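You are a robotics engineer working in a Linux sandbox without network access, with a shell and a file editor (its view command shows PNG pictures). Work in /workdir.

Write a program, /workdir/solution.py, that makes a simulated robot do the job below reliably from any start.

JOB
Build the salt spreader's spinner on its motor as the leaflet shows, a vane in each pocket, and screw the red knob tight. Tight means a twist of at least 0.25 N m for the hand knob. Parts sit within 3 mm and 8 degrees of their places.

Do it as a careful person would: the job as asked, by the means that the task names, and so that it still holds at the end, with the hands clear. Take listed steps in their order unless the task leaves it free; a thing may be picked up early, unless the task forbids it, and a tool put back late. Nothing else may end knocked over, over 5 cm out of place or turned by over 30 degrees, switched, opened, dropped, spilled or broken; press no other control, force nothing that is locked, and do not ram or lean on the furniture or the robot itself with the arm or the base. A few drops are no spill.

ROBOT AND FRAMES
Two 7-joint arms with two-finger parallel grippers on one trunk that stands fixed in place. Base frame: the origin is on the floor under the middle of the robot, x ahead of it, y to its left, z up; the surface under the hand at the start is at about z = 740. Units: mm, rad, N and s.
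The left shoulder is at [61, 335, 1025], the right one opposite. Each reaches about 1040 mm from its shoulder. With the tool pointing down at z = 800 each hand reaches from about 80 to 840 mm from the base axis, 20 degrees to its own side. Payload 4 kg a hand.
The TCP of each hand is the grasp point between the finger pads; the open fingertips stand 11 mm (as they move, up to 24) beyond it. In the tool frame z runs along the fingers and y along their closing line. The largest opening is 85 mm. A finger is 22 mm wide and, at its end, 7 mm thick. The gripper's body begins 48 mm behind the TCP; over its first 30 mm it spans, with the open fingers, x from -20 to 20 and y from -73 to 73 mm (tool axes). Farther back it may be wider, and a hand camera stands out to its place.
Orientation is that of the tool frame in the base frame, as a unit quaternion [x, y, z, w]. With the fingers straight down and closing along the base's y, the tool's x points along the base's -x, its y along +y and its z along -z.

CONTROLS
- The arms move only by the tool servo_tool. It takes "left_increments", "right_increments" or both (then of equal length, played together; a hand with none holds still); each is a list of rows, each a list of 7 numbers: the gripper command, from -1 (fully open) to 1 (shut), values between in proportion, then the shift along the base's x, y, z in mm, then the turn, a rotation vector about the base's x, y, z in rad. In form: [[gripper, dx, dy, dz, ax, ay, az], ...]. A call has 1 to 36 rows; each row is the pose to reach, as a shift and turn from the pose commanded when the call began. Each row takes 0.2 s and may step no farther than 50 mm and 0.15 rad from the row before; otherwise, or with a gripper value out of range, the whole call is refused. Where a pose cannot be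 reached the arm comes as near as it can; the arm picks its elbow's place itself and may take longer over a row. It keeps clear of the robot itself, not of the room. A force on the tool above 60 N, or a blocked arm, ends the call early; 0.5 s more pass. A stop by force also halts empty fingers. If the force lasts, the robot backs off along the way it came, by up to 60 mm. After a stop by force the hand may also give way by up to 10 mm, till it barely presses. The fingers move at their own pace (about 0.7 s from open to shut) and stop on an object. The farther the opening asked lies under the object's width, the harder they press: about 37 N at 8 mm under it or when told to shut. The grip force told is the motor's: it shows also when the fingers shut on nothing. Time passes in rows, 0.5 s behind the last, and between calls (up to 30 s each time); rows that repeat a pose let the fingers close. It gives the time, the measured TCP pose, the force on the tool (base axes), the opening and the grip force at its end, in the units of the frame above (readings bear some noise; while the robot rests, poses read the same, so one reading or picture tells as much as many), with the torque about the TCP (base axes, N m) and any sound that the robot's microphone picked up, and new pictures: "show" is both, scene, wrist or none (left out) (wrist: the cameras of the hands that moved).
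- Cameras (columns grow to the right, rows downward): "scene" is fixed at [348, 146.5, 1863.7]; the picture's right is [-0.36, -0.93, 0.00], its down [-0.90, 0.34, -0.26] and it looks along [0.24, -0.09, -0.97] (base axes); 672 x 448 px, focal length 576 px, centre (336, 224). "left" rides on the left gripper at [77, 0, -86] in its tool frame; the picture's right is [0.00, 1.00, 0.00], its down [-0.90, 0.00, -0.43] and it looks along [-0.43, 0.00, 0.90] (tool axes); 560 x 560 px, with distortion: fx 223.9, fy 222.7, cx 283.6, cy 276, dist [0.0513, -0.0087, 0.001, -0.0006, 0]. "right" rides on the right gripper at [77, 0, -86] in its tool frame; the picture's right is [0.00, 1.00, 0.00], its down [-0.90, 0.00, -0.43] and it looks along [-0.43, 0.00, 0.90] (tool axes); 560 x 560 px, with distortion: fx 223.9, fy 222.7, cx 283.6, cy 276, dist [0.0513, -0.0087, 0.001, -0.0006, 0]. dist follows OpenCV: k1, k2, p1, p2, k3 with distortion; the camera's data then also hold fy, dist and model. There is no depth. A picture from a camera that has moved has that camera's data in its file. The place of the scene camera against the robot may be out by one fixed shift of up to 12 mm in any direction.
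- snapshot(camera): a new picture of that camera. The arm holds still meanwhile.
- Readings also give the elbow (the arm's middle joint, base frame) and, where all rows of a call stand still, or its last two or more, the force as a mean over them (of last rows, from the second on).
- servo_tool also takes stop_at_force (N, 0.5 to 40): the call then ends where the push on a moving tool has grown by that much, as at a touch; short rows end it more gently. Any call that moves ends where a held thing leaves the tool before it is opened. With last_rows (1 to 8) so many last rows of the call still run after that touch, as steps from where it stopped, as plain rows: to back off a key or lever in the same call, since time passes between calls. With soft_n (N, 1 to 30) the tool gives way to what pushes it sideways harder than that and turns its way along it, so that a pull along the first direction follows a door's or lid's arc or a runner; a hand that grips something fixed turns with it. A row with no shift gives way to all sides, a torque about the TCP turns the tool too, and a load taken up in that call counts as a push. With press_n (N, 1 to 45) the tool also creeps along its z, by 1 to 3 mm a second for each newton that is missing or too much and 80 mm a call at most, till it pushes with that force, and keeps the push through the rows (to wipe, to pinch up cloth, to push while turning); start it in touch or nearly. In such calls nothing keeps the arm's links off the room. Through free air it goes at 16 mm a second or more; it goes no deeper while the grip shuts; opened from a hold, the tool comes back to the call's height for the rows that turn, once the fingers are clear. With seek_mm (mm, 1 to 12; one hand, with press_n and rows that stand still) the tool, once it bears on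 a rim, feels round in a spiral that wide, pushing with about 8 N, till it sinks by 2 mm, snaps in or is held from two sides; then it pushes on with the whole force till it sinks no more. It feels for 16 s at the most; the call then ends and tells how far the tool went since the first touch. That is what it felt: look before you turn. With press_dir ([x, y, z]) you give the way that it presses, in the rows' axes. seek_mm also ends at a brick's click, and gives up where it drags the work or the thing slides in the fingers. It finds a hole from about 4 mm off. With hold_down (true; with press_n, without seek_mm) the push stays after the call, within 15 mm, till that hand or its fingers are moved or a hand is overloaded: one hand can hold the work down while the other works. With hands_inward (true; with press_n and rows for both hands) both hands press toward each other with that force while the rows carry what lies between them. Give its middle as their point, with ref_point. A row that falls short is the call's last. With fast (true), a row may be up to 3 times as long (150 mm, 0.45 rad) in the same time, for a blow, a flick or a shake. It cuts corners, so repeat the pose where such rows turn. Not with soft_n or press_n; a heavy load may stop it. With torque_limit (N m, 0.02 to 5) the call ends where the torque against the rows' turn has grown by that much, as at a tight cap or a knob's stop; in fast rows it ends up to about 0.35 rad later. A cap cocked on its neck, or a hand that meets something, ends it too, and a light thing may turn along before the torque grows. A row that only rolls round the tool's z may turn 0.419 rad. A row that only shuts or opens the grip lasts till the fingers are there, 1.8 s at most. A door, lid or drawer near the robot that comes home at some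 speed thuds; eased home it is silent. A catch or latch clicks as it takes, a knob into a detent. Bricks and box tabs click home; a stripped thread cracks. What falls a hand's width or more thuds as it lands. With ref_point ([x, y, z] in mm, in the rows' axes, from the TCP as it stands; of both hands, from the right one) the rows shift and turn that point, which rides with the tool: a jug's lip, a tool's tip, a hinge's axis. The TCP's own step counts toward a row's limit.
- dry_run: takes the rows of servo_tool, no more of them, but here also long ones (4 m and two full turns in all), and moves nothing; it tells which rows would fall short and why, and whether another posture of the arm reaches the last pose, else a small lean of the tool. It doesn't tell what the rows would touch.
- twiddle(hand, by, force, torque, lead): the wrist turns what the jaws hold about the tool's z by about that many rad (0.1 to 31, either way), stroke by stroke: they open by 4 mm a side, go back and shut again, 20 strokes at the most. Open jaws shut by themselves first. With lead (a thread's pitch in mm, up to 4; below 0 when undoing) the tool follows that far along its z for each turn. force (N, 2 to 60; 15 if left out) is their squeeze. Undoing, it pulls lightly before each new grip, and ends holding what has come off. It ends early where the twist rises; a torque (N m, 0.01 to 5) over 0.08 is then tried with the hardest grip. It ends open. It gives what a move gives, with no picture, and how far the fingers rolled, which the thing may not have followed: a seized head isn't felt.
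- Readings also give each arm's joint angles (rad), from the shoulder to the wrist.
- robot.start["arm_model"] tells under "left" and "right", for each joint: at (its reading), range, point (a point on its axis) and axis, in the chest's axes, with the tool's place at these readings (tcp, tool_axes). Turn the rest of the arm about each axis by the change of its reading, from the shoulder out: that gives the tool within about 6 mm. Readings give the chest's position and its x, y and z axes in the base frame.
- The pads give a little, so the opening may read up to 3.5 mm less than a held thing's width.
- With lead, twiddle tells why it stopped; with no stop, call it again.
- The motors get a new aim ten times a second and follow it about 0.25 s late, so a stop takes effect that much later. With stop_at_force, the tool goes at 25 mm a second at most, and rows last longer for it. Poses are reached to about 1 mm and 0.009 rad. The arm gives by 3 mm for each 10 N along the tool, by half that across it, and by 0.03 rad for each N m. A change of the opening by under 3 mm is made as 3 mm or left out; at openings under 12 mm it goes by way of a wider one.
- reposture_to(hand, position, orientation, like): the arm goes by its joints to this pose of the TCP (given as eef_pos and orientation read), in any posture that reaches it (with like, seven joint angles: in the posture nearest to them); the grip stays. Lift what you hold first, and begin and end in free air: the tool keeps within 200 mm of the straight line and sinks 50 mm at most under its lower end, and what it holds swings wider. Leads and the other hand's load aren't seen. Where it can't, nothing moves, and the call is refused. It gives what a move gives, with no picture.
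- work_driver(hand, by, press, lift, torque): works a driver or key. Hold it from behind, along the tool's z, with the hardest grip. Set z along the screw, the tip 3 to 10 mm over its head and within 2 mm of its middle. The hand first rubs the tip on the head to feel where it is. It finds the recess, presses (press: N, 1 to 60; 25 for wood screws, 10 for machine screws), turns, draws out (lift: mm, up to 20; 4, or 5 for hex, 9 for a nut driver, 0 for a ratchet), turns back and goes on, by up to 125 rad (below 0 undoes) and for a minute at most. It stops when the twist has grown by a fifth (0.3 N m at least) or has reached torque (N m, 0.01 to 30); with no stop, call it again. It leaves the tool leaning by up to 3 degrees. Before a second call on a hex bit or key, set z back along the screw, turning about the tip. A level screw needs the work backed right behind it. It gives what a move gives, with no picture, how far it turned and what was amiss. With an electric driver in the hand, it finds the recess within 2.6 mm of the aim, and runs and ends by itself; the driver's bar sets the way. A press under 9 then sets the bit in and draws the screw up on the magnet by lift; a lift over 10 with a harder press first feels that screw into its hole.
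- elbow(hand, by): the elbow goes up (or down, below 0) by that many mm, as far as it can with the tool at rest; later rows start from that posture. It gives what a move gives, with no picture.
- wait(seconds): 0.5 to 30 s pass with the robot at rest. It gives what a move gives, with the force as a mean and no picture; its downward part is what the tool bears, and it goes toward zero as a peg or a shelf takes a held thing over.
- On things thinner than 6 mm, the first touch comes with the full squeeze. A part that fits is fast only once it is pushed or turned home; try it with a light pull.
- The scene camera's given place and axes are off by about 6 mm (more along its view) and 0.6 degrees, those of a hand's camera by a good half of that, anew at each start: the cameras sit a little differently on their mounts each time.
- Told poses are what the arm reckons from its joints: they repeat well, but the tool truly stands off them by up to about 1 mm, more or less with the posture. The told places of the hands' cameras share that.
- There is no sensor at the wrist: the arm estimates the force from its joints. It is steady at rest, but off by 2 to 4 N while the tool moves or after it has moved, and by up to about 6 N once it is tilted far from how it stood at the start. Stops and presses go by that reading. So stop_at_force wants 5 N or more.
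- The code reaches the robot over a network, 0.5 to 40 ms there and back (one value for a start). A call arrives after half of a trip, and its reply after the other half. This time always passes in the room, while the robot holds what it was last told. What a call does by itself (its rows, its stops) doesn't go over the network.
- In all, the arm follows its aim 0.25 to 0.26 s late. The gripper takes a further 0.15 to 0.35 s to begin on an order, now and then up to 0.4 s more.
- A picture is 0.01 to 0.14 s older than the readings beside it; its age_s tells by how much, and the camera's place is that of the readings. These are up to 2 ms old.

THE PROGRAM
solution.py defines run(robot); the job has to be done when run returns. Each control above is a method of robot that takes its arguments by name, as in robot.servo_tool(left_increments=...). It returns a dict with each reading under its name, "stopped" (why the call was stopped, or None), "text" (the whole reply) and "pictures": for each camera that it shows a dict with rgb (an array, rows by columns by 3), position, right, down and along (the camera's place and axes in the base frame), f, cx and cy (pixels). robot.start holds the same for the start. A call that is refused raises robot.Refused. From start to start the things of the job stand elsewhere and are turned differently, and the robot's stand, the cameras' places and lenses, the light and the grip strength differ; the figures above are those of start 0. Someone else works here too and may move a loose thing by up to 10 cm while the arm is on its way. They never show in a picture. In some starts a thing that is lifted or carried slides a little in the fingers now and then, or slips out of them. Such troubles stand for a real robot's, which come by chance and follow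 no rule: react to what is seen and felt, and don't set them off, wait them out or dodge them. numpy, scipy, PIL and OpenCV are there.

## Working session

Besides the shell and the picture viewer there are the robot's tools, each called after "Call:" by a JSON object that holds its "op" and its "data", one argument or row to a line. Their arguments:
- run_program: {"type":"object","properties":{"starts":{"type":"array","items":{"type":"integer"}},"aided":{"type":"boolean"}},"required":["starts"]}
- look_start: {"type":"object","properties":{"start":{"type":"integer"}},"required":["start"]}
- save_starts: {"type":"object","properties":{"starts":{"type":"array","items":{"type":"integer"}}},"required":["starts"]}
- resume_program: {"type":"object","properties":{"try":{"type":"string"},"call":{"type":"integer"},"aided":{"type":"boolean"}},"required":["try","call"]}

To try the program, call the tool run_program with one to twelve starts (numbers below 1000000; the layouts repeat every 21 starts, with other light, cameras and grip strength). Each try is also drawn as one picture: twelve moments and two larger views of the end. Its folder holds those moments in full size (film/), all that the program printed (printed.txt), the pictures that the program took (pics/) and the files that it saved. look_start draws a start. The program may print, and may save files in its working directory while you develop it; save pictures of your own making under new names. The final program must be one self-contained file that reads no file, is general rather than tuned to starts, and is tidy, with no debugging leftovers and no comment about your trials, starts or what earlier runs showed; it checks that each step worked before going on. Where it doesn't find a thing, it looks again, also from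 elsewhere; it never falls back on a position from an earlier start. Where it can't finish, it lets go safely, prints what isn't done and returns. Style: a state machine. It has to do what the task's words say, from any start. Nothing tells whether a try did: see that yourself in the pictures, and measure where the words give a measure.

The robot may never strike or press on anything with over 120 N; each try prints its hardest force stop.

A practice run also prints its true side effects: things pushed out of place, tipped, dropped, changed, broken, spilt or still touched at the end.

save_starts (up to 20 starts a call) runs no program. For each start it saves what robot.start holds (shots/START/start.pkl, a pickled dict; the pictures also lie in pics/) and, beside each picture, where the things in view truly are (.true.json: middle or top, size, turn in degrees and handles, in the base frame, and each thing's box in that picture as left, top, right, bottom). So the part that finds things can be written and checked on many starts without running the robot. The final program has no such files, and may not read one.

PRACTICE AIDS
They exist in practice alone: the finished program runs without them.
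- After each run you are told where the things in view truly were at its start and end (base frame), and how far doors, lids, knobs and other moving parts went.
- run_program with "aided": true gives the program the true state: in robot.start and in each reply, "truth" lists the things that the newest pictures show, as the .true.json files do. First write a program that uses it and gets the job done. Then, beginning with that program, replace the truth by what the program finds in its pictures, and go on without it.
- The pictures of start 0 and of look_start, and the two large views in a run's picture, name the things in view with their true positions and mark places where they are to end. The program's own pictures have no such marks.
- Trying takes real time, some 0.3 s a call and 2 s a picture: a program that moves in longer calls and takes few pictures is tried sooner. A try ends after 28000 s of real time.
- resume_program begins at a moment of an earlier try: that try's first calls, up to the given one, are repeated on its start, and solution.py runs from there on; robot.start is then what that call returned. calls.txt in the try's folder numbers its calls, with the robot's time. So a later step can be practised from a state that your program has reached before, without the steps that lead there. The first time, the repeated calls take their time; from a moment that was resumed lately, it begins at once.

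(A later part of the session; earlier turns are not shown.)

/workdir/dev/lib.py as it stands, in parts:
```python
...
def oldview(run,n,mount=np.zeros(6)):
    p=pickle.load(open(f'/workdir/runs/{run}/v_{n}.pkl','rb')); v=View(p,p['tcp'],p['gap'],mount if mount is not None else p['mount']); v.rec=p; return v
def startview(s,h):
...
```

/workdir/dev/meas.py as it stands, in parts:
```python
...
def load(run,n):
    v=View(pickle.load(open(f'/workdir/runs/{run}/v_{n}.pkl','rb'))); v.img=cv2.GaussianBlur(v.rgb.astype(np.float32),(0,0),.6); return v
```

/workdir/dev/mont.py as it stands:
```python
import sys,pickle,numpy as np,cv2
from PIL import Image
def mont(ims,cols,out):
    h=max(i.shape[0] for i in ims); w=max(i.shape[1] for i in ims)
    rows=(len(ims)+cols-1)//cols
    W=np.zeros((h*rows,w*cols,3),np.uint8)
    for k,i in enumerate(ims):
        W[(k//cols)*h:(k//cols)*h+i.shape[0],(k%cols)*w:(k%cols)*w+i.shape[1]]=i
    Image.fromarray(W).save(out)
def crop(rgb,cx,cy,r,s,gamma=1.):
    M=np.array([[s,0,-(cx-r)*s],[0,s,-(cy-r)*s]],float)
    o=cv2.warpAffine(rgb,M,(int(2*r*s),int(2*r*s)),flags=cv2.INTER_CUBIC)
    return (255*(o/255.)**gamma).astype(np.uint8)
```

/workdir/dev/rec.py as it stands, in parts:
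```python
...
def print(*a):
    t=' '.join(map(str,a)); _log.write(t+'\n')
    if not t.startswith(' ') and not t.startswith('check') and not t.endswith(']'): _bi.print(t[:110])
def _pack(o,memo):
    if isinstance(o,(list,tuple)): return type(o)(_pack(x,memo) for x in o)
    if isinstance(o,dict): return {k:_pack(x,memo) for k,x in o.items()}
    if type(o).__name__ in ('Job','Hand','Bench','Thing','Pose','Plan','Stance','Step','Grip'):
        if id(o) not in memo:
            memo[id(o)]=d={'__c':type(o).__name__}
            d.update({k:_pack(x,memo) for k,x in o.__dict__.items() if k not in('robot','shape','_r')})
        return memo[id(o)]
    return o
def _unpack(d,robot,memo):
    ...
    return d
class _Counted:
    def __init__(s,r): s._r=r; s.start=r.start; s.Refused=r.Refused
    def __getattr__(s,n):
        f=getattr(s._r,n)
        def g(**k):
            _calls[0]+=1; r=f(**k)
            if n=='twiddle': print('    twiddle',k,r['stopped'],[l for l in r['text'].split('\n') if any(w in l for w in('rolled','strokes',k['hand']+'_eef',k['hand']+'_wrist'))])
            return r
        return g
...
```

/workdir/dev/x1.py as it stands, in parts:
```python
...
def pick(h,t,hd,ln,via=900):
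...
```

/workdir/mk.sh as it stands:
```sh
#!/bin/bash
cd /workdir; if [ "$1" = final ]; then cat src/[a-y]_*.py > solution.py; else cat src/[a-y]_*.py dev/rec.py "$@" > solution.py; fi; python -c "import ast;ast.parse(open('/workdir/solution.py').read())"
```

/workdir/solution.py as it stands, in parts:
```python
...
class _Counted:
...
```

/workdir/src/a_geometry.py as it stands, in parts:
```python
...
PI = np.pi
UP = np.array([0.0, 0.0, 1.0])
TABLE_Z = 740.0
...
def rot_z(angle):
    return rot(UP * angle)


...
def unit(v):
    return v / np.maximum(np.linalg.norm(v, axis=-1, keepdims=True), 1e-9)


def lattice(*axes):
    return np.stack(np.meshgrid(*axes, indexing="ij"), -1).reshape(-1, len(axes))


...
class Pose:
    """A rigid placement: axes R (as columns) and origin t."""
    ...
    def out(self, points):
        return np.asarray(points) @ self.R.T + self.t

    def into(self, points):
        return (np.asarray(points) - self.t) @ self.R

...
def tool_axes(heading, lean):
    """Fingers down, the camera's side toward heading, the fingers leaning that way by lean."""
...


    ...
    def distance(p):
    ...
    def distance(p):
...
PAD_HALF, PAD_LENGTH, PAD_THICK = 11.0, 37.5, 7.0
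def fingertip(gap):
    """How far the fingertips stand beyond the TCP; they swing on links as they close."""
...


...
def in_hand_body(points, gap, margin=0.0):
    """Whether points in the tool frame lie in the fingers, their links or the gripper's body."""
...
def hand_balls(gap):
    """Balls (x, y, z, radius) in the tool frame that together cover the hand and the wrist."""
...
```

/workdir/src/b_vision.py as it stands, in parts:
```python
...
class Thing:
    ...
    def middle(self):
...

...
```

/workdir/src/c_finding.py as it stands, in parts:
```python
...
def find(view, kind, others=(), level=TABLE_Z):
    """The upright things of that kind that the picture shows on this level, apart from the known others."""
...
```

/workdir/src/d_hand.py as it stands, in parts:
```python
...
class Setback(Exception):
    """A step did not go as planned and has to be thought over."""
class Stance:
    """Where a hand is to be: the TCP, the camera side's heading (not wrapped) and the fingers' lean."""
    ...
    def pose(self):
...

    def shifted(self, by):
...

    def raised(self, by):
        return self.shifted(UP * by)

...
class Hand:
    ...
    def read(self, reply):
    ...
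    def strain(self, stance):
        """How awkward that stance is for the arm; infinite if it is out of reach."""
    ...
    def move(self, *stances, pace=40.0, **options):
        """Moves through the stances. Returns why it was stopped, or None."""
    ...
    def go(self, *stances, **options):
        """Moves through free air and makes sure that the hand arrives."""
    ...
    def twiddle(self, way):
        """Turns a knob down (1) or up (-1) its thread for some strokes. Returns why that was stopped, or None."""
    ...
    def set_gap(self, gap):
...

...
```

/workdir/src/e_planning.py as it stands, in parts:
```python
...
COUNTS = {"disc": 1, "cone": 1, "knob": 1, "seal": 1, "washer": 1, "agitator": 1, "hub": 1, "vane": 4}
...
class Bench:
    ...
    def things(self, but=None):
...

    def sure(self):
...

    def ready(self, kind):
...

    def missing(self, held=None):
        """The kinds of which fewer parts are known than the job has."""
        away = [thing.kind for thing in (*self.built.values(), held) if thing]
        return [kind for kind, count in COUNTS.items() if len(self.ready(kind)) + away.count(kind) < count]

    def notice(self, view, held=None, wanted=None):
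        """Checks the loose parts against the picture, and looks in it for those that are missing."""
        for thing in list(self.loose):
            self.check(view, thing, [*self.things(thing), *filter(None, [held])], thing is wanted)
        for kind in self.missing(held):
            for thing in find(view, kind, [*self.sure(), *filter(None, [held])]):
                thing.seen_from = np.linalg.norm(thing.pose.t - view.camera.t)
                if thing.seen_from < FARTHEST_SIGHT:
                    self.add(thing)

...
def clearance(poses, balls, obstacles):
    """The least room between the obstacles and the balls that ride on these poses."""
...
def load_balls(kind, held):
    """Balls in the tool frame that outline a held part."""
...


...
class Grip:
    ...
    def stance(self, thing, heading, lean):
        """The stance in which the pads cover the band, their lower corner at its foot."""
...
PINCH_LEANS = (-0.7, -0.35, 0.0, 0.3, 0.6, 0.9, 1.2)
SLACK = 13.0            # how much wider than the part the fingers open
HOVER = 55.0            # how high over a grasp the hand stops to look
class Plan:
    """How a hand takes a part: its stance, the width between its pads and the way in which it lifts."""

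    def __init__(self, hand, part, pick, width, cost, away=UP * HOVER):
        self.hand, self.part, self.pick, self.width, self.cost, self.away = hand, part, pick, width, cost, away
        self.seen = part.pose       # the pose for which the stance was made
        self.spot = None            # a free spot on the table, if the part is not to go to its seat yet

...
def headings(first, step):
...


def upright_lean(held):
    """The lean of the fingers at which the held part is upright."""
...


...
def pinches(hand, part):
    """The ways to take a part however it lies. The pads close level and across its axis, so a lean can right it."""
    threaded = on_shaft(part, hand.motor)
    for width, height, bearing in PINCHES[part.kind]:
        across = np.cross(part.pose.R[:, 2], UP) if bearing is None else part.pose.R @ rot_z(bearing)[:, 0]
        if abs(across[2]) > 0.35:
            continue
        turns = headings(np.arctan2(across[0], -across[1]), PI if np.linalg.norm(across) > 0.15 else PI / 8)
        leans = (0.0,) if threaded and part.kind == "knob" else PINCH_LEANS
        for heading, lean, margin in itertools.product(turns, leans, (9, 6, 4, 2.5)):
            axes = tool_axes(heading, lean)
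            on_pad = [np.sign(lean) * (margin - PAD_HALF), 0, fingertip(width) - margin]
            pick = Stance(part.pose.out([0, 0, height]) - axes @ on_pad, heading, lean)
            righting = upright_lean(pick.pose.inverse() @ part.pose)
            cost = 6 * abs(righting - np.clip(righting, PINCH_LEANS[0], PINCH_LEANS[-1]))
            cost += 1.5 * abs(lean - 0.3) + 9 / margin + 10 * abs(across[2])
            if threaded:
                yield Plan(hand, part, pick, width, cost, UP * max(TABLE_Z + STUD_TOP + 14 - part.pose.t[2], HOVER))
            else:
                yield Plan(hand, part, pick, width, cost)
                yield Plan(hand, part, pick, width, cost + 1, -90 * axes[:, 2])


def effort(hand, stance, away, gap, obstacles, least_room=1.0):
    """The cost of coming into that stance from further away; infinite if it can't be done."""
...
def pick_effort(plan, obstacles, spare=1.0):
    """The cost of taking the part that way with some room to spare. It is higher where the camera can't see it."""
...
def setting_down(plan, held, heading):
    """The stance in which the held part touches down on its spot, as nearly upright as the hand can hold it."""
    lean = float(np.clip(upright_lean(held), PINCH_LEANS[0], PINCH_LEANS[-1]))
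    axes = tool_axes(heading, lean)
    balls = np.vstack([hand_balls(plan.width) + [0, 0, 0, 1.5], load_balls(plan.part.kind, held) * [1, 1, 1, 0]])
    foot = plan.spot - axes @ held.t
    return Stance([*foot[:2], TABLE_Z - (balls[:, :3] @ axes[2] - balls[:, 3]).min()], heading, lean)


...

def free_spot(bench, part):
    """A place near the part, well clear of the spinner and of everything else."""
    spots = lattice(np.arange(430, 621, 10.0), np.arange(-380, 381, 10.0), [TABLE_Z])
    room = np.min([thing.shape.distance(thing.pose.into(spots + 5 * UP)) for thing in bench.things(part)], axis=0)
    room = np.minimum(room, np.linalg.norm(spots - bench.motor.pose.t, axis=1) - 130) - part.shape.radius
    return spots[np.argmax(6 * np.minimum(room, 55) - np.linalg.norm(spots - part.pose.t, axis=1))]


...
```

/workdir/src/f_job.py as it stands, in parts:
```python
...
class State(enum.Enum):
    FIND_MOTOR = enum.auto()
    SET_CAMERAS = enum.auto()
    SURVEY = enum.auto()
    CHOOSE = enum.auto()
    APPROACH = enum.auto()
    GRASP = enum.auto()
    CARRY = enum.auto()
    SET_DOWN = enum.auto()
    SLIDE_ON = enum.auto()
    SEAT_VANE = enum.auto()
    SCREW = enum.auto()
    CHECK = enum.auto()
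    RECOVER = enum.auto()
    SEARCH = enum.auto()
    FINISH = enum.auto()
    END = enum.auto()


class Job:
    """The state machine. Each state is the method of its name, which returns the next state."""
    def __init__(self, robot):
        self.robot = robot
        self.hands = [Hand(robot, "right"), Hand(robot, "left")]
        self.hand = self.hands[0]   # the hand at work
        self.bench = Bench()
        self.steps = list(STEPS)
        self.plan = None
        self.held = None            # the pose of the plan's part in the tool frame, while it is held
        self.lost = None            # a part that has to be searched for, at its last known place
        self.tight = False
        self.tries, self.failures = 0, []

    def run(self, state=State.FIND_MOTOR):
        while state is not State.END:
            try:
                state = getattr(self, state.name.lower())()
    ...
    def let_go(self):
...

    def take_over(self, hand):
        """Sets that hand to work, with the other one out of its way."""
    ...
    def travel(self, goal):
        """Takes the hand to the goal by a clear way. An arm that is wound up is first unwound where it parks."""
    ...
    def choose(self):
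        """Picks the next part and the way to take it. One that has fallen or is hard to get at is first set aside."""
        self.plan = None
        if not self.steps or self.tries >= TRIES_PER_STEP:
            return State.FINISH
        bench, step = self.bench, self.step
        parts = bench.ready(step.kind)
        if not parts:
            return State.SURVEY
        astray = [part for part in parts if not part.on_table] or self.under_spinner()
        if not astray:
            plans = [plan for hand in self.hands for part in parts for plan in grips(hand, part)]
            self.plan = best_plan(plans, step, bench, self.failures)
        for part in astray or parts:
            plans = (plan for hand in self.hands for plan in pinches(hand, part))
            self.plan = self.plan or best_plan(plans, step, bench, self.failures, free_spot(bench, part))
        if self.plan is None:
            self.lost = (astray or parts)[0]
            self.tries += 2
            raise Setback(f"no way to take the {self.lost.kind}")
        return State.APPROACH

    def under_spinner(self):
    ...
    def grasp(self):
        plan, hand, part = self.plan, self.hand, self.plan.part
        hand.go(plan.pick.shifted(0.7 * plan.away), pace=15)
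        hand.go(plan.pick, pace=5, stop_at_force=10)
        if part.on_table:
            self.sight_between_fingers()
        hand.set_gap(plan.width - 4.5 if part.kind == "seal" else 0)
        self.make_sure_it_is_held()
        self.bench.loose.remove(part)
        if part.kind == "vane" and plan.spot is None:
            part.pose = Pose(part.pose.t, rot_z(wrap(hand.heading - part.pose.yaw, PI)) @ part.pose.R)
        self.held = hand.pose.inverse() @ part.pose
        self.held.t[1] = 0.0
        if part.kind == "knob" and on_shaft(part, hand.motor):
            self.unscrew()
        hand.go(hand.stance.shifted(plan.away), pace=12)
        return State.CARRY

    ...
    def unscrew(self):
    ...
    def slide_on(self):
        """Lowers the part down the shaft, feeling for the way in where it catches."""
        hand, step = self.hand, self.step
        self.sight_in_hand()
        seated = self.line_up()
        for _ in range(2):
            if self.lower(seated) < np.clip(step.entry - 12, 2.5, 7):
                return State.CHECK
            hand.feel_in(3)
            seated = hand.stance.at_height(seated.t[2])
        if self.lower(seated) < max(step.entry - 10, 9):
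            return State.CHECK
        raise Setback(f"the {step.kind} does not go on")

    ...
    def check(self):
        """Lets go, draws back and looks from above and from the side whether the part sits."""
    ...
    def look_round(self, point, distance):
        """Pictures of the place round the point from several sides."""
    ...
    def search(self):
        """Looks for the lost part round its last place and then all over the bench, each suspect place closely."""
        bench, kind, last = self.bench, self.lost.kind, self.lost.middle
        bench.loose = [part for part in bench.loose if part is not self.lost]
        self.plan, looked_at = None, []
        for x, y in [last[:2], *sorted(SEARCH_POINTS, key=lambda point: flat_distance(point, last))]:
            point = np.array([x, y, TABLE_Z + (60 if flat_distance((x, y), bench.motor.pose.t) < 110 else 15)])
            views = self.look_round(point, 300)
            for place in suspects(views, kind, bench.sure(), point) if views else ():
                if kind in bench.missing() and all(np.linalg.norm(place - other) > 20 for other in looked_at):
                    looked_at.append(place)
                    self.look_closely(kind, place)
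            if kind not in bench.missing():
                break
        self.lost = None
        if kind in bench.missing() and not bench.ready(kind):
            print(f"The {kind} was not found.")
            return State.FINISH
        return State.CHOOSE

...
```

```bash
cd /workdir && python - <<'P'
s=open('src/e_planning.py').read()
s=s.replace('''    lean = float(np.clip(upright_lean(held), PINCH_LEANS[0], PINCH_LEANS[-1]))
    axes = tool_axes(heading, lean)
    balls''','''    righting = upright_lean(held)
    lean = float(np.clip(righting, PINCH_LEANS[0], PINCH_LEANS[-1]))
    if plan.part.kind == "cone" and abs(righting - lean) > 0.85:      # it would roll back onto its tip
        lean = righting - np.sign(righting) * CONE_ON_FLANK
    axes = tool_axes(heading, lean)
    balls''')
s=s.replace('''SLACK = 13.0 ''','''CONE_ON_FLANK = 2.2     # the tilt at which the cone lies still on its side
SLACK = 13.0 ''')
s=s.replace('''def free_spot(bench, part):
    """A place near the part, well clear of the spinner and of everything else."""
    spots = lattice(np.arange(430, 621, 10.0), np.arange(-380, 381, 10.0), [TABLE_Z])
    room = np.min([thing.shape.distance(thing.pose.into(spots + 5 * UP)) for thing in bench.things(part)], axis=0)
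    room = np.minimum(room, np.linalg.norm(spots - bench.motor.pose.t, axis=1) - 130) - part.shape.radius
    return spots[np.argmax(6 * np.minimum(room, 55) - np.linalg.norm(spots - part.pose.t, axis=1))]
''','''def elbow_room(bench, part, spots):
    """How much room the part would have at each of these spots, up to as much as a hand needs."""
    room = np.min([thing.shape.distance(thing.pose.into(spots + 5 * UP)) for thing in bench.things(part)], axis=0)
    room = np.minimum(room, np.linalg.norm(spots - bench.motor.pose.t, axis=1) - 130)
    return np.minimum(room - part.shape.radius, 55)


def free_spot(bench, part):
    """A place near the part, well clear of the spinner and of everything else."""
    spots = lattice(np.arange(430, 621, 10.0), np.arange(-380, 381, 10.0), [TABLE_Z])
    return spots[np.argmax(6 * elbow_room(bench, part, spots) - np.linalg.norm(spots - part.pose.t, axis=1))]


def shoves(hand, part, bench, push):
    """The ways to set the shut fingers behind the part and push it so far, clear of all that is fixed."""
    fixed = [thing for thing in bench.things(part) if thing not in bench.loose]
    foot = part.pose.out(part.shape.all_edges[:, :3])[:, 2].min()
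    for heading, lean, z in itertools.product(headings(0.0, PI / 6), (0.1, 0.6, 0.9, 1.2), (3, 7)):
        axes = tool_axes(heading, lean)
        at_part = Stance([*part.middle[:2], max(foot, TABLE_Z) + z] - axes @ [-PAD_HALF, 0, fingertip(0)], heading, lean)
        if hand.strain(at_part) == np.inf:
            continue
        behind = (at_part.shifted(-back * unit(push)) for back in range(15, 130, 6))
        start = next((stance for stance in behind if clearance([stance.pose], hand_balls(0), [part]) > 3), at_part)
        for away in (UP * HOVER, -90 * axes[:, 2]):
            cost = effort(hand, start, away, 0, bench.things())
            if cost < np.inf:
                cost += effort(hand, start, push, 0, fixed) + effort(hand, start.shifted(push), away, 0, fixed)
                yield Plan(hand, part, start, 0.0, cost + lean + z / 4, away, push)


def best_shove(hands, part, bench):
    """The plan that pushes a part which can't be taken to where it has the most room; or None."""
    fixed = [thing for thing in bench.things(part) if thing not in bench.loose]
    pushes = np.array([rot_z(bearing) @ [85, 0, 0] for bearing in np.arange(12) * PI / 6])
    ends = (part.middle + pushes) * [1, 1, 0] + TABLE_Z * UP
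    merits = elbow_room(bench, part, ends) - np.maximum(np.hypot(ends[:, 0] - 560, ends[:, 1] / 1.6) - 230, 0)
    body = load_balls(part.kind, Pose(UP * 2))
    for push in pushes[np.argsort(-merits)]:
        if clearance([part.pose.shifted(share * push + 5 * UP) for share in (0.2, 0.45, 0.7, 1)], body, fixed) > -1:
            plans = [plan for hand in hands for plan in shoves(hand, part, bench, push) if plan.cost < np.inf]
            if plans:
                return min(plans, key=lambda plan: plan.cost)
    return None
''')
s=s.replace("    body = load_balls(part.kind, Pose(UP * 2))\n","    body = load_balls(part.kind, Pose())\n")
s=s.replace('''cost, away=UP * HOVER):
        self.hand, self.part, self.pick, self.width, self.cost, self.away = hand, part, pick, width, cost, away
''','''cost, away=UP * HOVER, push=None):
        self.hand, self.part, self.pick, self.width, self.cost, self.away = hand, part, pick, width, cost, away
        self.push = push            # the way in which it shoves the part, if it can't take it
''')
open('src/e_planning.py','w').write(s)
s=open('src/f_job.py').read()
s=s.replace('''    APPROACH = enum.auto()
''','''    SHOVE = enum.auto()
    APPROACH = enum.auto()
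''')
s=s.replace('''        if self.plan is None:
            self.lost = (astray or parts)[0]
            self.tries += 2
            raise Setback(f"no way to take the {self.lost.kind}")
        return State.APPROACH
''','''        if self.plan:
            return State.APPROACH
        self.lost = (astray or parts)[0]
        self.tries += 1
        self.plan = best_shove(self.hands, self.lost, bench)
        if self.plan is None:
            raise Setback(f"no way to get at the {self.lost.kind}")
        return State.SHOVE

    def shove(self):
        """Pushes a part that the fingers can't get round out into the open."""
        plan, hand = self.plan, self.plan.hand
        self.take_over(hand)
        hand.set_gap(0)
        self.travel(plan.pick.shifted(plan.away))
        hand.go(plan.pick, pace=5, stop_at_force=10)
        hand.move(plan.pick.shifted(plan.push), pace=4, stop_at_force=15)
        plan.part.pose = plan.part.pose.shifted(hand.pose.t - plan.pick.t)
        hand.go(hand.stance.shifted(plan.away), pace=12)
        return State.SEARCH
''')
open('src/f_job.py','w').write(s)
P
ls runs/017_start59/job_* runs/017_start63/job_* | grep choose; ls runs/016_start56/job_*choose* | tail -5; ls runs/017_start58/job_45*
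cat > dev/tshove.py <<'P'
from lib import *
import types
src=open('/workdir/dev/rec.py').read(); exec(src[src.index('def _pack'):src.index('class _Counted')])
class R: start=pickle.load(open('/workdir/shots/0/start.pkl','rb'))
for f in sys.argv[1:]:
    name,d=pickle.load(open(glob.glob('/workdir/runs/'+f+'*')[0],'rb')); J=_unpack(d,R,{}); t0=time.time()
    try:
        s=J.choose(); p=J.plan; print(f,s,p.hand.side,p.part.middle,p.pick.t,round(p.pick.heading,2),p.pick.lean,p.away,p.push,round(p.cost,1),time.time()-t0)
    except Setback as e: print(f,e,time.time()-t0)
P
```

```text
runs/017_start59/job_024_choose.pkl
runs/017_start59/job_053_choose.pkl
runs/017_start59/job_070_choose.pkl
runs/017_start59/job_087_choose.pkl
runs/017_start59/job_104_choose.pkl
runs/017_start63/job_022_choose.pkl
runs/017_start63/job_050_choose.pkl
runs/017_start63/job_067_choose.pkl
runs/017_start63/job_084_choose.pkl
runs/017_start63/job_101_choose.pkl
runs/016_start56/job_746_choose.pkl
runs/016_start56/job_766_choose.pkl
runs/016_start56/job_836_choose.pkl
runs/016_start56/job_907_choose.pkl
runs/016_start56/job_985_choose.pkl
runs/017_start58/job_457_approach.pkl
runs/017_start58/job_457_choose.pkl
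```

```bash
cd /workdir/dev && python tshove.py 017_start59/job_053_c 017_start63/job_050_c 016_start56/job_836_c; grep -n "CHOOSE @\|no way" ../runs/016_start56/log.txt | tail -9
```

```text
017_start59/job_053_c State.SHOVE right [653.82 -90.85 755.93] [703.18 -74.36 766.57] 1.57 0.9 [ 0.  0. 55.] [-73.61 -42.5    0.  ] 15.2 0.937244176864624
017_start63/job_050_c State.SHOVE left [625.05 -62.85 759.43] [589.58 -38.29 770.95] 0.52 1.2 [ 0.  0. 55.] [ 42.5  -73.61   0.  ] 19.6 1.2688579559326172
016_start56/job_836_c State.SHOVE right [705.61 -65.56 753.91] [666.61 -84.   762.54] 1.57 1.2 [ -0.   -83.88  32.61] [85.  0.  0.] 16.2 1.2208600044250488
1002:CHOOSE @746 [cone]
1030:CHOOSE @766 [agitator]
1110:CHOOSE @836 [agitator]
1111:CHOOSE: no way to take the agitator
1188:CHOOSE @907 [agitator]
1189:CHOOSE: no way to take the agitator
1273:CHOOSE @985 [agitator]
1274:CHOOSE: no way to take the agitator
1348:CHOOSE @1053 [agitator]
```

```bash
cd /workdir && cat > dev/resume.sh <<'S'
#!/bin/bash
# usage: [STOP=n] [EXTRA=file] resume.sh RUN/job_NNN_x ... : builds solution.py that resumes any of these; stops after n more steps
cd /workdir; ./mk.sh $EXTRA
python - "$@" <<'P'
import sys,base64,glob,os
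B=[]
for a in sys.argv[1:]:
    f=sorted(glob.glob(f'/workdir/runs/{a}*.pkl'))[0]; print(f)
    B.append((int(f.split('job_')[1].split('_')[0]),base64.b64encode(open(f,'rb').read()).decode()))
open('/workdir/solution.py','a').write(f"""
import base64 as _b64
def run(robot):
    best=None
    for n,b in {B!r}:
        name,d=_pk.loads(_b64.b64decode(b)); J=_unpack(d,_Counted(robot),{{}})
        e=sum(np.linalg.norm(h.pose.t-robot.start[h.side+'_eef_pos']) for h in J.hands)
        if best is None or e<best[0]: best=(e,n,name,J)
    e,_calls[0],name,J=best; J._state=name; _job[0]=J; J.steps=J.steps[:{os.environ.get('STOP',99)}]
    if 'experiment' in globals(): return experiment(J)
    J.run(State[name.upper()])
""")
P
S
STOP=1 dev/resume.sh 017_start59/job_053_c 017_start63/job_050_c 016_start56/job_836_c 017_start58/job_457_c
```

```text
/workdir/runs/017_start59/job_053_choose.pkl
/workdir/runs/017_start63/job_050_choose.pkl
/workdir/runs/016_start56/job_836_choose.pkl
/workdir/runs/017_start58/job_457_choose.pkl
```

Call:
{"op": "resume_program", "data": {
  "try": "017_start59",
  "call": 53,
  "aided": true
}}

```text
start 59: the program ran to its end; ended at 266 s after 77 calls; force stops 0; side effects: none; picture: runs/018_start59/film.png
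truly, at the start (base frame, mm): shaft seal middle [448.0, -80.0, 745.0], turned -104.0 degrees; drive hub middle [460.0, -161.0, 750.0], turned -88.0 degrees; spinner disc middle [576.0, 293.0, 752.0], turned -52.0 degrees; spinner vane middle [720.0, -154.0, 754.0], turned 2.0 degrees; spinner vane middle [628.0, -208.0, 754.0], turned -7.0 degrees; spinner vane middle [654.0, -255.0, 754.0], turned -10.0 degrees; spinner vane middle [551.0, -327.0, 754.0], turned 20.0 degrees; clamp cone middle [676.0, -385.0, 757.0], turned -89.0 degrees; salt agitator middle [678.0, -87.0, 749.0], turned -93.0 degrees; thrust washer middle [820.0, -255.0, 744.0], turned -122.0 degrees; hand knob middle [539.0, 16.0, 755.0], turned -101.0 degrees
truly, at the end (base frame, mm): shaft seal middle [660.0, -1.0, 790.0], turned 44.0 degrees; drive hub middle [460.0, -161.0, 750.0], turned -88.0 degrees; spinner disc middle [576.0, 293.0, 752.0], turned -52.0 degrees; spinner vane middle [720.0, -154.0, 754.0], turned 2.0 degrees; spinner vane middle [628.0, -208.0, 754.0], turned -7.0 degrees; spinner vane middle [654.0, -255.0, 754.0], turned -10.0 degrees; spinner vane middle [551.0, -327.0, 754.0], turned 20.0 degrees; clamp cone middle [676.0, -385.0, 757.0], turned -89.0 degrees; salt agitator middle [611.0, -131.0, 749.0], turned -91.0 degrees; thrust washer middle [820.0, -255.0, 744.0], turned -122.0 degrees; hand knob middle [539.0, 16.0, 755.0], turned -101.0 degrees
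found seal [ 588. -132.  757.] t39 s0.88.
found seal [ 439. -301.  745.] t0 s0.91.
The spinner is built and its knob is tight.
```

Call:
{"op": "resume_program", "data": {
  "try": "017_start63",
  "call": 50,
  "aided": true
}}

```text
start 63: the program ran to its end; ended at 367 s after 125 calls; force stops 0; side effects: none; picture: runs/019_start63/film.png
truly, at the start (base frame, mm): shaft seal middle [540.0, -212.0, 745.0], turned -90.0 degrees; drive hub middle [450.0, -138.0, 750.0], turned -112.0 degrees; spinner disc middle [619.0, 302.0, 752.0], turned -44.0 degrees; spinner vane middle [722.0, -110.0, 754.0], turned 28.0 degrees; spinner vane middle [769.0, -190.0, 754.0], turned -25.0 degrees; spinner vane middle [646.0, -241.0, 754.0], turned 20.0 degrees; spinner vane middle [716.0, -359.0, 754.0], turned 0.0 degrees; clamp cone middle [505.0, -331.0, 757.0], turned -76.0 degrees; salt agitator middle [629.0, -92.0, 749.0], turned -54.0 degrees; thrust washer middle [766.0, -266.0, 744.0], turned -81.0 degrees; hand knob middle [459.0, 15.0, 755.0], turned -121.0 degrees
truly, at the end (base frame, mm): shaft seal middle [661.0, -1.0, 790.0], turned -75.0 degrees; drive hub middle [450.0, -138.0, 750.0], turned -112.0 degrees; spinner disc middle [619.0, 302.0, 752.0], turned -44.0 degrees; spinner vane middle [722.0, -110.0, 754.0], turned 28.0 degrees; spinner vane middle [769.0, -190.0, 754.0], turned -25.0 degrees; spinner vane middle [646.0, -241.0, 754.0], turned 20.0 degrees; spinner vane middle [716.0, -359.0, 754.0], turned 0.0 degrees; clamp cone middle [505.0, -331.0, 757.0], turned -76.0 degrees; salt agitator middle [633.0, -209.0, 749.0], turned -60.0 degrees; thrust washer middle [766.0, -266.0, 744.0], turned -81.0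 degrees; hand knob middle [459.0, 15.0, 755.0], turned -121.0 degrees
found seal [ 665. -121.  758.] t42 s0.79.
found seal [ 637. -186.  759.] t52 s0.82.
found seal [ 619. -332.  745.] t0 s0.96.
GRASP: the seal is not between the fingers
found seal [ 596. -406.  745.] t0 s0.97.
The spinner is built and its knob is tight.
```

Call:
{"op": "resume_program", "data": {
  "try": "016_start56",
  "call": 836,
  "aided": true
}}

```text
start 56: the program ran to its end; ended at 1986 s after 102 calls; force stops 0; side effects: none; picture: runs/020_start56/film.png
truly, at the start (base frame, mm): shaft seal middle [509.0, -141.0, 745.0], turned -89.0 degrees; drive hub middle [515.0, -229.0, 750.0], turned -105.0 degrees; spinner disc middle [628.0, 291.0, 752.0], turned -69.0 degrees; spinner vane middle [626.0, -151.0, 754.0], turned 3.0 degrees; spinner vane middle [715.0, -120.0, 754.0], turned 24.0 degrees; spinner vane middle [674.0, -189.0, 754.0], turned 4.0 degrees; spinner vane middle [636.0, -314.0, 754.0], turned 10.0 degrees; clamp cone middle [628.0, -386.0, 757.0], turned -63.0 degrees; salt agitator middle [763.0, -211.0, 749.0], turned -70.0 degrees; thrust washer middle [858.0, -273.0, 744.0], turned -81.0 degrees; hand knob middle [598.0, 83.0, 755.0], turned -94.0 degrees
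truly, at the end (base frame, mm): shaft seal middle [661.0, -1.0, 790.0], turned -164.0 degrees; drive hub middle [660.0, 0.0, 805.0], turned 90.0 degrees; spinner disc middle [660.0, 0.0, 827.0], turned -1.0 degrees; spinner vane middle [659.0, -56.0, 832.0], turned -91.0 degrees; spinner vane middle [715.0, -1.0, 832.0], turned -1.0 degrees; spinner vane middle [604.0, 1.0, 832.0], turned -1.0 degrees; spinner vane middle [661.0, 55.0, 832.0], turned 89.0 degrees; clamp cone middle [660.0, 0.0, 841.0], turned -59.0 degrees; salt agitator middle [660.0, 0.0, 867.0], turned -88.0 degrees; thrust washer middle [858.0, -273.0, 744.0], turned -81.0 degrees; hand knob middle [430.0, 289.0, 755.0], turned -151.0 degrees
found agitator [767. -51. 749.] t2 s0.76.
found agitator [836. -49. 750.] t1 s0.74.
GRASP: the right hand did not get through: stopped in row 6 (right hand): the held thing left the tool; the co
found agitator [836. -48. 750.] t1 s0.72.
The spinner is built and its knob is tight.
```

Call:
{"op": "resume_program", "data": {
  "try": "017_start58",
  "call": 457,
  "aided": true
}}

```text
start 58: the program ran to its end; ended at 1057 s after 81 calls; force stops 0; side effects: none; picture: runs/021_start58/film.png
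truly, at the start (base frame, mm): shaft seal middle [544.0, -171.0, 745.0], turned -97.0 degrees; drive hub middle [438.0, -166.0, 750.0], turned -89.0 degrees; spinner disc middle [560.0, 276.0, 752.0], turned -72.0 degrees; spinner vane middle [541.0, -37.0, 754.0], turned 2.0 degrees; spinner vane middle [619.0, -125.0, 754.0], turned -31.0 degrees; spinner vane middle [625.0, -279.0, 754.0], turned -5.0 degrees; spinner vane middle [613.0, -334.0, 754.0], turned 29.0 degrees; clamp cone middle [484.0, -253.0, 757.0], turned -86.0 degrees; salt agitator middle [745.0, -147.0, 749.0], turned -84.0 degrees; thrust washer middle [794.0, -256.0, 744.0], turned -74.0 degrees; hand knob middle [592.0, 75.0, 755.0], turned -122.0 degrees
truly, at the end (base frame, mm): shaft seal middle [660.0, 0.0, 790.0], turned -171.0 degrees; drive hub middle [660.0, 0.0, 805.0], turned -180.0 degrees; spinner disc middle [660.0, 0.0, 827.0], turned 1.0 degrees; spinner vane middle [717.0, 1.0, 832.0], turned 0.0 degrees; spinner vane middle [604.0, 0.0, 832.0], turned 0.0 degrees; spinner vane middle [661.0, -55.0, 832.0], turned 91.0 degrees; spinner vane middle [660.0, 56.0, 832.0], turned 91.0 degrees; clamp cone middle [659.0, 0.0, 841.0], turned -104.0 degrees; salt agitator middle [745.0, -147.0, 749.0], turned -84.0 degrees; thrust washer middle [794.0, -256.0, 744.0], turned -74.0 degrees; hand knob middle [430.0, 189.0, 755.0], turned 169.0 degrees
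found cone [ 538. -369.  763.] t127 s0.88.
found cone [ 526. -371.  758.] t0 s0.97.
The spinner is built and its knob is tight.
```

```bash
cd /workdir && python - <<'P'
s=open('src/e_planning.py').read()
s=s.replace('''    def notice(self, view, held=None, wanted=None):
        """Checks the loose parts against the picture, and looks in it for those that are missing."""
        for thing in list(self.loose):
            self.check(view, thing, [*self.things(thing), *filter(None, [held])], thing is wanted)
        for kind in self.missing(held):
            for thing in find(view, kind, [*self.sure(), *filter(None, [held])]):
''','''    def notice(self, view, wanted=None, but=None):
        """Checks the loose parts against the picture, and looks in it for the missing kinds, but for one."""
        for thing in list(self.loose):
            self.check(view, thing, self.things(thing), thing is wanted)
        for kind in self.missing():
            for thing in find(view, kind, self.sure()) if kind != but else ():
''')
s=s.replace('''    def missing(self, held=None):
        """The kinds of which fewer parts are known than the job has."""
        away = [thing.kind for thing in (*self.built.values(), held) if thing]
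        return [kind for kind, count in COUNTS.items() if len(self.ready(kind)) + away.count(kind) < count]
''','''    def missing(self):
        """The kinds of which fewer parts are known than the job has."""
        known = [thing.kind for thing in self.sure()]
        return [kind for kind, count in COUNTS.items() if known.count(kind) < count]
''')
open('src/e_planning.py','w').write(s)
s=open('src/f_job.py').read()
s=s.replace('''            views = self.look_round(point, 300)
''','''            views = self.look_round(point, 300)
            for view in views:
                bench.notice(view, but=kind)
''')
s=s.replace('''                    return State.CHECK
        raise Setback("the knob does not draw tight")''','''                    return State.CHECK
        self.let_go()
        raise Setback("the knob does not draw tight")''')
s=s.replace('''        self.tight = False
        for _ in range(5):
            if self.hand.twiddle(-1):
                break
        self.hand.set_gap(0)
''','''        """Undoes the knob in the fingers till it lifts off the stud."""
        hand, self.tight = self.hand, False
        for _ in range(6):
            if hand.twiddle(-1):
                hand.set_gap(0)
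                if not hand.move(hand.stance.raised(16), pace=3, stop_at_force=12):
                    return
        self.let_go()
        raise Setback("the knob does not come off")
''')
open('src/f_job.py','w').write(s)
P
grep -n "notice(\|missing(" src/*.py | grep held
cat > dev/h_unscrew.py <<'P'


_tick=Job.tick_off; _cnt=[0]
def _t2(self,part):
    _cnt[0]+=1
    if _cnt[0]<=2: return False
    return _tick(self,part)
Job.tick_off=_t2
P
ls runs/017_start62/job_*screw* runs/017_start61/job_*screw*; EXTRA=dev/h_unscrew.py dev/resume.sh $(cd runs; ls 017_start62/job_*screw* 017_start61/job_*screw* | sed 's/.pkl//')
```

```text
runs/017_start61/job_651_screw.pkl
runs/017_start62/job_407_screw.pkl
/workdir/runs/017_start61/job_651_screw.pkl
/workdir/runs/017_start62/job_407_screw.pkl
```

Call:
{"op": "resume_program", "data": {
  "try": "017_start62",
  "call": 407,
  "aided": true
}}

```text
start 62: the program ran to its end; ended at 1150 s after 65 calls; force stops 0; side effects: none; picture: runs/022_start62/film.png
truly, at the start (base frame, mm): shaft seal middle [494.0, -44.0, 745.0], turned -65.0 degrees; drive hub middle [424.0, -132.0, 750.0], turned -94.0 degrees; spinner disc middle [629.0, 318.0, 752.0], turned -66.0 degrees; spinner vane middle [750.0, -172.0, 754.0], turned 14.0 degrees; spinner vane middle [701.0, -216.0, 754.0], turned 0.0 degrees; spinner vane middle [573.0, -222.0, 754.0], turned 5.0 degrees; spinner vane middle [741.0, -365.0, 754.0], turned 3.0 degrees; clamp cone middle [609.0, -379.0, 757.0], turned -116.0 degrees; salt agitator middle [654.0, -94.0, 749.0], turned -59.0 degrees; thrust washer middle [619.0, -177.0, 744.0], turned -84.0 degrees; hand knob middle [481.0, 38.0, 755.0], turned -85.0 degrees
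truly, at the end (base frame, mm): spinner disc middle [660.0, 0.0, 827.0], turned -90.0 degrees; spinner vane middle [715.0, 0.0, 832.0], turned 0.0 degrees; spinner vane middle [659.0, -56.0, 832.0], turned 90.0 degrees; spinner vane middle [660.0, 56.0, 832.0], turned 90.0 degrees; spinner vane middle [604.0, 1.0, 832.0], turned 0.0 degrees; clamp cone middle [660.0, 1.0, 841.0], turned -146.0 degrees; salt agitator middle [660.0, 0.0, 867.0], turned 0.0 degrees; thrust washer middle [660.0, 0.0, 880.0], turned 24.0 degrees; hand knob middle [660.0, 0.0, 899.0], turned -174.0 degrees
CHECK: the knob does not sit
found knob [660.  -0. 900.] t0 s0.73.
CHOOSE: no way to get at the knob
found knob [660.  -0. 900.] t0 s0.72.
The spinner is built and its knob is tight.
```

```bash
cd /workdir/runs; awk '/^RECOVER/{f=1} f' 022_start62/log.txt | grep -v "^    look\|n=[0-9][0-9] " | cut -c1-290 | head -60
```

```text
RECOVER @428 [knob]
    l t=1028 n=2 [634.5 -15.2 981.2] h=-2.62 l=-0.30 err=[ 0.86 -0.11  0.4 ] F=[-0.9 -2.   1.7] gap=51.7 sq=0.2 tq=0.02 j=[0.61 0.39 1.39 1.87]  
    l t=1029 n=1 [635.4 -15.7 981.8] h=-2.62 l=-0.30 err=[ 0.9 -0.5  0.6] F=[-0.6 -2.1  2. ] gap=51.7 sq=0.1 tq=0.04 j=[0.61 0.39 1.4  1.87]  
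SEARCH @430 [knob]
    l t=1030 n=2 [635.5 -15.4 981.4] h=-2.63 l=-0.30 err=[ 1.  -0.2  0.2] F=[-1.6 -2.7  2.3] gap=85.1 sq=0.0 tq=0.11 j=[0.61 0.39 1.4  1.88]  
    l t=1053 n=6 [513.2   0.5 923.7] h=-3.14 l=-0.60 err=[1.01 0.84 0.75] F=[-1.8 -3.1  1.6] gap=85.1 sq=0.0 tq=0.22 j=[0.84 0.91 0.59 1.55]  
    l t=1078 n=1 [644.7  28.  989.9] h=-1.04 l=0.44 err=[0.89 0.54 0.68] F=[-0.6 -0.8  0.6] gap=85.1 sq=0.0 tq=-0.06 j=[ 0.29 -0.26  0.93  0.8 ]  
    l t=1083 n=6 [599.2   0.6 973.5] h=-3.14 l=-0.60 err=[0.42 0.72 0.94] F=[-0.5 -3.2  1.8] gap=85.1 sq=0.1 tq=0.11 j=[0.69 0.69 0.7  1.95]  
found knob [660.  -0. 900.] t0 s0.73.
  cpu 8.8
CHOOSE @450 [knob]
CHOOSE: no way to get at the knob
RECOVER @450 [knob]
    l t=1090 n=4 [ 599.8    1.2 1003.9] h=-3.14 l=-0.60 err=[0.6 0.6 0.4] F=[-2.  -3.9  1.7] gap=85.1 sq=0.1 tq=0.13 j=[0.66 0.65 0.77 2.01]  
SEARCH @451 [knob]
    l t=1108 n=2 [642.9  26.8 989. ] h=-1.05 l=0.44 err=[-1.04 -0.29 -0.37] F=[-1.8 -1.3  0.7] gap=85.1 sq=0.0 tq=0.15 j=[ 0.33 -0.32  0.94  0.84]  
    l t=1114 n=6 [511.9  -0.3 922.5] h=-3.14 l=-0.60 err=[-0.33 -0.19 -0.45] F=[-2.  -2.4  1.4] gap=85.1 sq=0.1 tq=0.12 j=[0.9  0.85 0.58 1.59]  
    l t=1137 n=1 [642.8  27.3 988.7] h=-1.04 l=0.44 err=[-0.84 -0.24 -0.36] F=[-0.7 -1.3  1.6] gap=85.1 sq=0.1 tq=0.06 j=[ 0.34 -0.34  0.95  0.85]  
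    l t=1143 n=6 [597.6  -0.8 972.5] h=-3.13 l=-0.60 err=[-1.02 -0.76  0.1 ] F=[-1.5 -3.1  2.1] gap=85.1 sq=0.0 tq=0.16 j=[0.75 0.64 0.69 1.97]  
found knob [660.  -0. 900.] t0 s0.72.
check knob [-0.03 -0.12 -0.91] 0.7182731577553092
  cpu 8.7
CHOOSE @471 []
FINISH @471 []
The spinner is built and its knob is tight.
```

```bash
cd /workdir/dev && python - <<'P'
from lib import *
src=open('/workdir/dev/rec.py').read(); exec(src[src.index('def _pack'):src.index('class _Counted')])
class R: start=pickle.load(open('/workdir/shots/0/start.pkl','rb'))
name,d=pickle.load(open('/workdir/runs/022_start62/job_450_choose.pkl','rb')); J=_unpack(d,R,{})
part=J.bench.loose[0]; print(part.kind,part.pose.t,part.pose.tilt)
P=list(pinches(J.hands[0],part)); print(len(P)); obs=J.bench.things(part)
for p in P[40:48]:
    tool=p.pick.pose
    print(p.pick.t,p.pick.heading,in_hand_body(tool.into(part.pose.out(part.shape.all_edges[:, :3])), p.width + 6, 1).any(),effort(p.hand,p.pick,p.away,p.width+SLACK,obs,2),clearance([tool], hand_balls(p.width), obs),pick_effort(p,obs))
print([(t.kind,t.pose.t) for t in obs])
P
```

```text
knob [659.64  -0.06 884.04] 0.0029176805534664473
68
[659.65  -0.13 920.66] 0.8576605910431163 False inf 13.67688723020311 inf
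[659.65  -0.13 923.66] 0.8576605910431163 False inf 15.923405570656968 inf
[659.65  -0.13 925.66] 0.8576605910431163 False inf 16.334131794212258 inf
[659.65  -0.13 927.16] 0.8576605910431163 False inf 16.792576450561658 inf
[659.65  -0.13 920.66] 1.2503596727418405 False inf 13.652220140372423 inf
[659.65  -0.13 923.66] 1.2503596727418405 False inf 15.828116528938912 inf
[659.65  -0.13 925.66] 1.2503596727418405 False inf 16.241245921821818 inf
[659.65  -0.13 927.16] 1.2503596727418405 False inf 16.702235367538755 inf
[('motor', array([659.34,  -0.56, 740.73])), ('leaflet', array([805.89, 268.19, 743.22])), ('seal', array([658.37,  -0.63, 785.61])), ('hub', array([659.55,   0.3 , 795.79])), ('disc', array([659.03,   0.04, 815.78])), ('vane', array([715.42,   0.14, 818.87])), ('vane', array([659.31,  56.06, 818.16])), ('vane', array([603.56,  -0.34, 818.59])), ('vane', array([659.52, -56.46, 816.72])), ('cone', array([659.73,   0.13, 825.26])), ('agitator', array([660.01,  -0.84, 858.36])), ('washer', array([659.22,  -0.69, 876.63]))]
```

```bash
cd /workdir && sed -i 's/UP \* max(TABLE_Z + STUD_TOP + 14 - part.pose.t\[2\], HOVER))/UP * max(TABLE_Z + STUD_TOP + 14 - part.pose.t[2], 28))/' src/e_planning.py && python - <<'P'
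s=open('/workdir/src/f_job.py').read()
s=s.replace('''            self.unscrew()
        hand.go(hand.stance.shifted(plan.away), pace=12)''','''            self.unscrew()
        hand.go(plan.pick.shifted(plan.away), pace=12)''')
open('/workdir/src/f_job.py','w').write(s)
P
dev/resume.sh 022_start62/job_450_choose >/dev/null; ls runs/022_start62/calls.txt; tail -3 runs/022_start62/calls.txt; head -3 runs/022_start62/calls.txt
```

```text
runs/022_start62/calls.txt
470 1143.2 s servo_tool
471 1143.2 s snapshot
472 1150.2 s servo_tool
1 3.8 s servo_tool
2 9.0 s servo_tool
3 10.6 s servo_tool
```

Call:
{"op": "resume_program", "data": {
  "try": "022_start62",
  "call": 450,
  "aided": true
}}

```text
start 62: the program ran to its end; ended at 1589 s after 47 calls; force stops 0; side effects: none; picture: runs/023_start62/film.png
truly, at the start (base frame, mm): shaft seal middle [494.0, -44.0, 745.0], turned -65.0 degrees; drive hub middle [424.0, -132.0, 750.0], turned -94.0 degrees; spinner disc middle [629.0, 318.0, 752.0], turned -66.0 degrees; spinner vane middle [750.0, -172.0, 754.0], turned 14.0 degrees; spinner vane middle [701.0, -216.0, 754.0], turned 0.0 degrees; spinner vane middle [573.0, -222.0, 754.0], turned 5.0 degrees; spinner vane middle [741.0, -365.0, 754.0], turned 3.0 degrees; clamp cone middle [609.0, -379.0, 757.0], turned -116.0 degrees; salt agitator middle [654.0, -94.0, 749.0], turned -59.0 degrees; thrust washer middle [619.0, -177.0, 744.0], turned -84.0 degrees; hand knob middle [481.0, 38.0, 755.0], turned -85.0 degrees
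truly, at the end (base frame, mm): spinner disc middle [660.0, 0.0, 827.0], turned -90.0 degrees; spinner vane middle [715.0, 0.0, 832.0], turned 0.0 degrees; spinner vane middle [659.0, -56.0, 832.0], turned 90.0 degrees; spinner vane middle [660.0, 56.0, 832.0], turned 90.0 degrees; spinner vane middle [604.0, 1.0, 832.0], turned 0.0 degrees; clamp cone middle [660.0, 0.0, 841.0], turned -146.0 degrees; salt agitator middle [660.0, 0.0, 867.0], turned 0.0 degrees; thrust washer middle [660.0, 0.0, 880.0], turned 24.0 degrees; hand knob middle [660.0, 0.0, 899.0], turned 109.0 degrees
The spinner is built and its knob is tight.
```

```bash
cd /workdir/runs; awk '/^GRASP/{f=1} f' 023_start62/log.txt | grep -v "n=[0-9][0-9] " | cut -c1-290 | head -24
```

```text
GRASP @454 [knob]
    l t=1096 n=2 [659.7   0.3 940.2] h=-1.11 l=-0.00 err=[ 0.05  0.43 -0.06] F=[-1.3 -1.1  3.2] gap=52.4 sq=0.1 tq=0.0 j=[0.5  0.   1.67 0.61]  
    l t=1097 n=5 [659.4   0.4 920.3] h=-1.11 l=-0.00 err=[-0.25  0.53 -0.36] F=[-1.  -1.6  2.3] gap=52.4 sq=0.1 tq=0.14 j=[0.5  0.   1.59 0.61] {'stop_at_force': 10} 
    l t=1099 n=2 [659.4   0.4 920.6] h=-1.11 l=-0.00 err=[-0.25  0.53 -0.06] F=[ 0.1 -2.2  2.3] gap=41.6 sq=42.9 tq=0.13 j=[0.5  0.   1.59 0.61]  
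    twiddle {'hand': 'left', 'by': -31, 'lead': -1.25, 'force': 25, 'torque': 1.5} None ['left_eef_pos: [660.0, -0.3, 923.2]', 'left_wrist_torque: [0.08, -0.25, 0.11]', 'fingers rolled: -12.915', 'strokes: 5']
    twiddle {'hand': 'left', 'by': -31, 'lead': -1.25, 'force': 25, 'torque': 1.5} None ['left_eef_pos: [660.0, -0.1, 926.7]', 'left_wrist_torque: [0.47, 0.05, -0.02]', 'fingers rolled: -12.566', 'strokes: 5']
    twiddle {'hand': 'left', 'by': -31, 'lead': -1.25, 'force': 25, 'torque': 1.5} None ['left_eef_pos: [659.5, 0.3, 931.5]', 'left_wrist_torque: [0.29, -0.1, -0.08]', 'fingers rolled: -12.566', 'strokes: 5']
    twiddle {'hand': 'left', 'by': -31, 'lead': -1.25, 'force': 25, 'torque': 1.5} it has come off its thread and is still held ['left_eef_pos: [660.6, -0.4, 937.8]', 'left_wrist_torque: [0.27, -0.19, -0.07]', 'fingers rolled: -2.967', 'strokes: 2']
    l t=1331 n=7 [661.   -0.6 954.4] h=2.22 l=-0.00 err=[ 0.4 -0.2  0.6] F=[-0.7 -2.6  1.3] gap=41.6 sq=42.4 tq=0.01 j=[ 0.54 -0.24  1.72 -2.67] {'stop_at_force': 12} 
    l t=1338 n=6 [659.4  -0.1 948.9] h=-1.10 l=-0.00 err=[-0.25  0.03  0.24] F=[-0.6 -2.2  0.4] gap=41.6 sq=42.0 tq=0.01 j=[0.49 0.05 1.69 0.59]  
CARRY @464 [knob]
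SET_DOWN @465 [knob]
    l t=1346 n=3 [619.7 371.1 816.4] h=-1.05 l=-0.00 err=[ 0.01  0.56 -0.18] F=[ 0.  -2.2  1.7] gap=41.6 sq=42.3 tq=0.02 j=[-0.1   0.04  0.94  1.09]  
    l t=1351 n=2 [619.2 370.7 781.4] h=-1.05 l=-0.00 err=[0. 0. 0.] F=[ 0.3 -0.7  1.3] gap=51.9 sq=0.1 tq=0.18 j=[-0.1   0.05  0.86  1.08]  
    l t=1352 n=5 [619.2 370.7 836.5] h=-1.05 l=-0.00 err=[0.  0.  0.1] F=[-0.2 -1.8 -0.3] gap=51.9 sq=0.0 tq=-0.02 j=[-0.1   0.05  0.98  1.09]  
    look 2 true [620.0, 370.0, 755.0] yaw -168.0 tilt 0 | mine [619.5  370.23 755.5 ] 9.0 tilt 0.0
CHOOSE @470 [knob]
  plan left knob [619.68 369.66 740.  ] h=-0.84 l=0.00 cost=3.3 w=38 away=[ 0.  0. 55.] spot=None
APPROACH @470 [knob]
    l t=1353 n=2 [619.1 370.7 836.1] h=-1.05 l=-0.00 err=[-0.1  0.  -0.3] F=[-0.1 -1.8 -0.1] gap=51.9 sq=0.2 tq=-0.04 j=[-0.1   0.05  0.98  1.09]  
    l t=1354 n=3 [619.6 369.9 827.1] h=-0.84 l=-0.00 err=[-0.08  0.25 -0.64] F=[-0.8 -0.5  1.7] gap=51.9 sq=0.1 tq=0.08 j=[-0.07  0.    0.96  0.91]  
    look 3 true [620.0, 370.0, 755.0] yaw -168.0 tilt 0 | mine [619.68 369.66 755.5 ] 12.1 tilt 0.0
GRASP @473 [knob]
    l t=1356 n=3 [620.6 369.3 811. ] h=-0.83 l=0.00 err=[ 0.51 -0.15 -0.24] F=[-0.1 -0.6  2.4] gap=51.9 sq=0.0 tq=0.05 j=[-0.07  0.    0.93  0.9 ]  
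```

```bash
cd /workdir && ./mk.sh && cp -r src src_024
```

```text
(no output)
```

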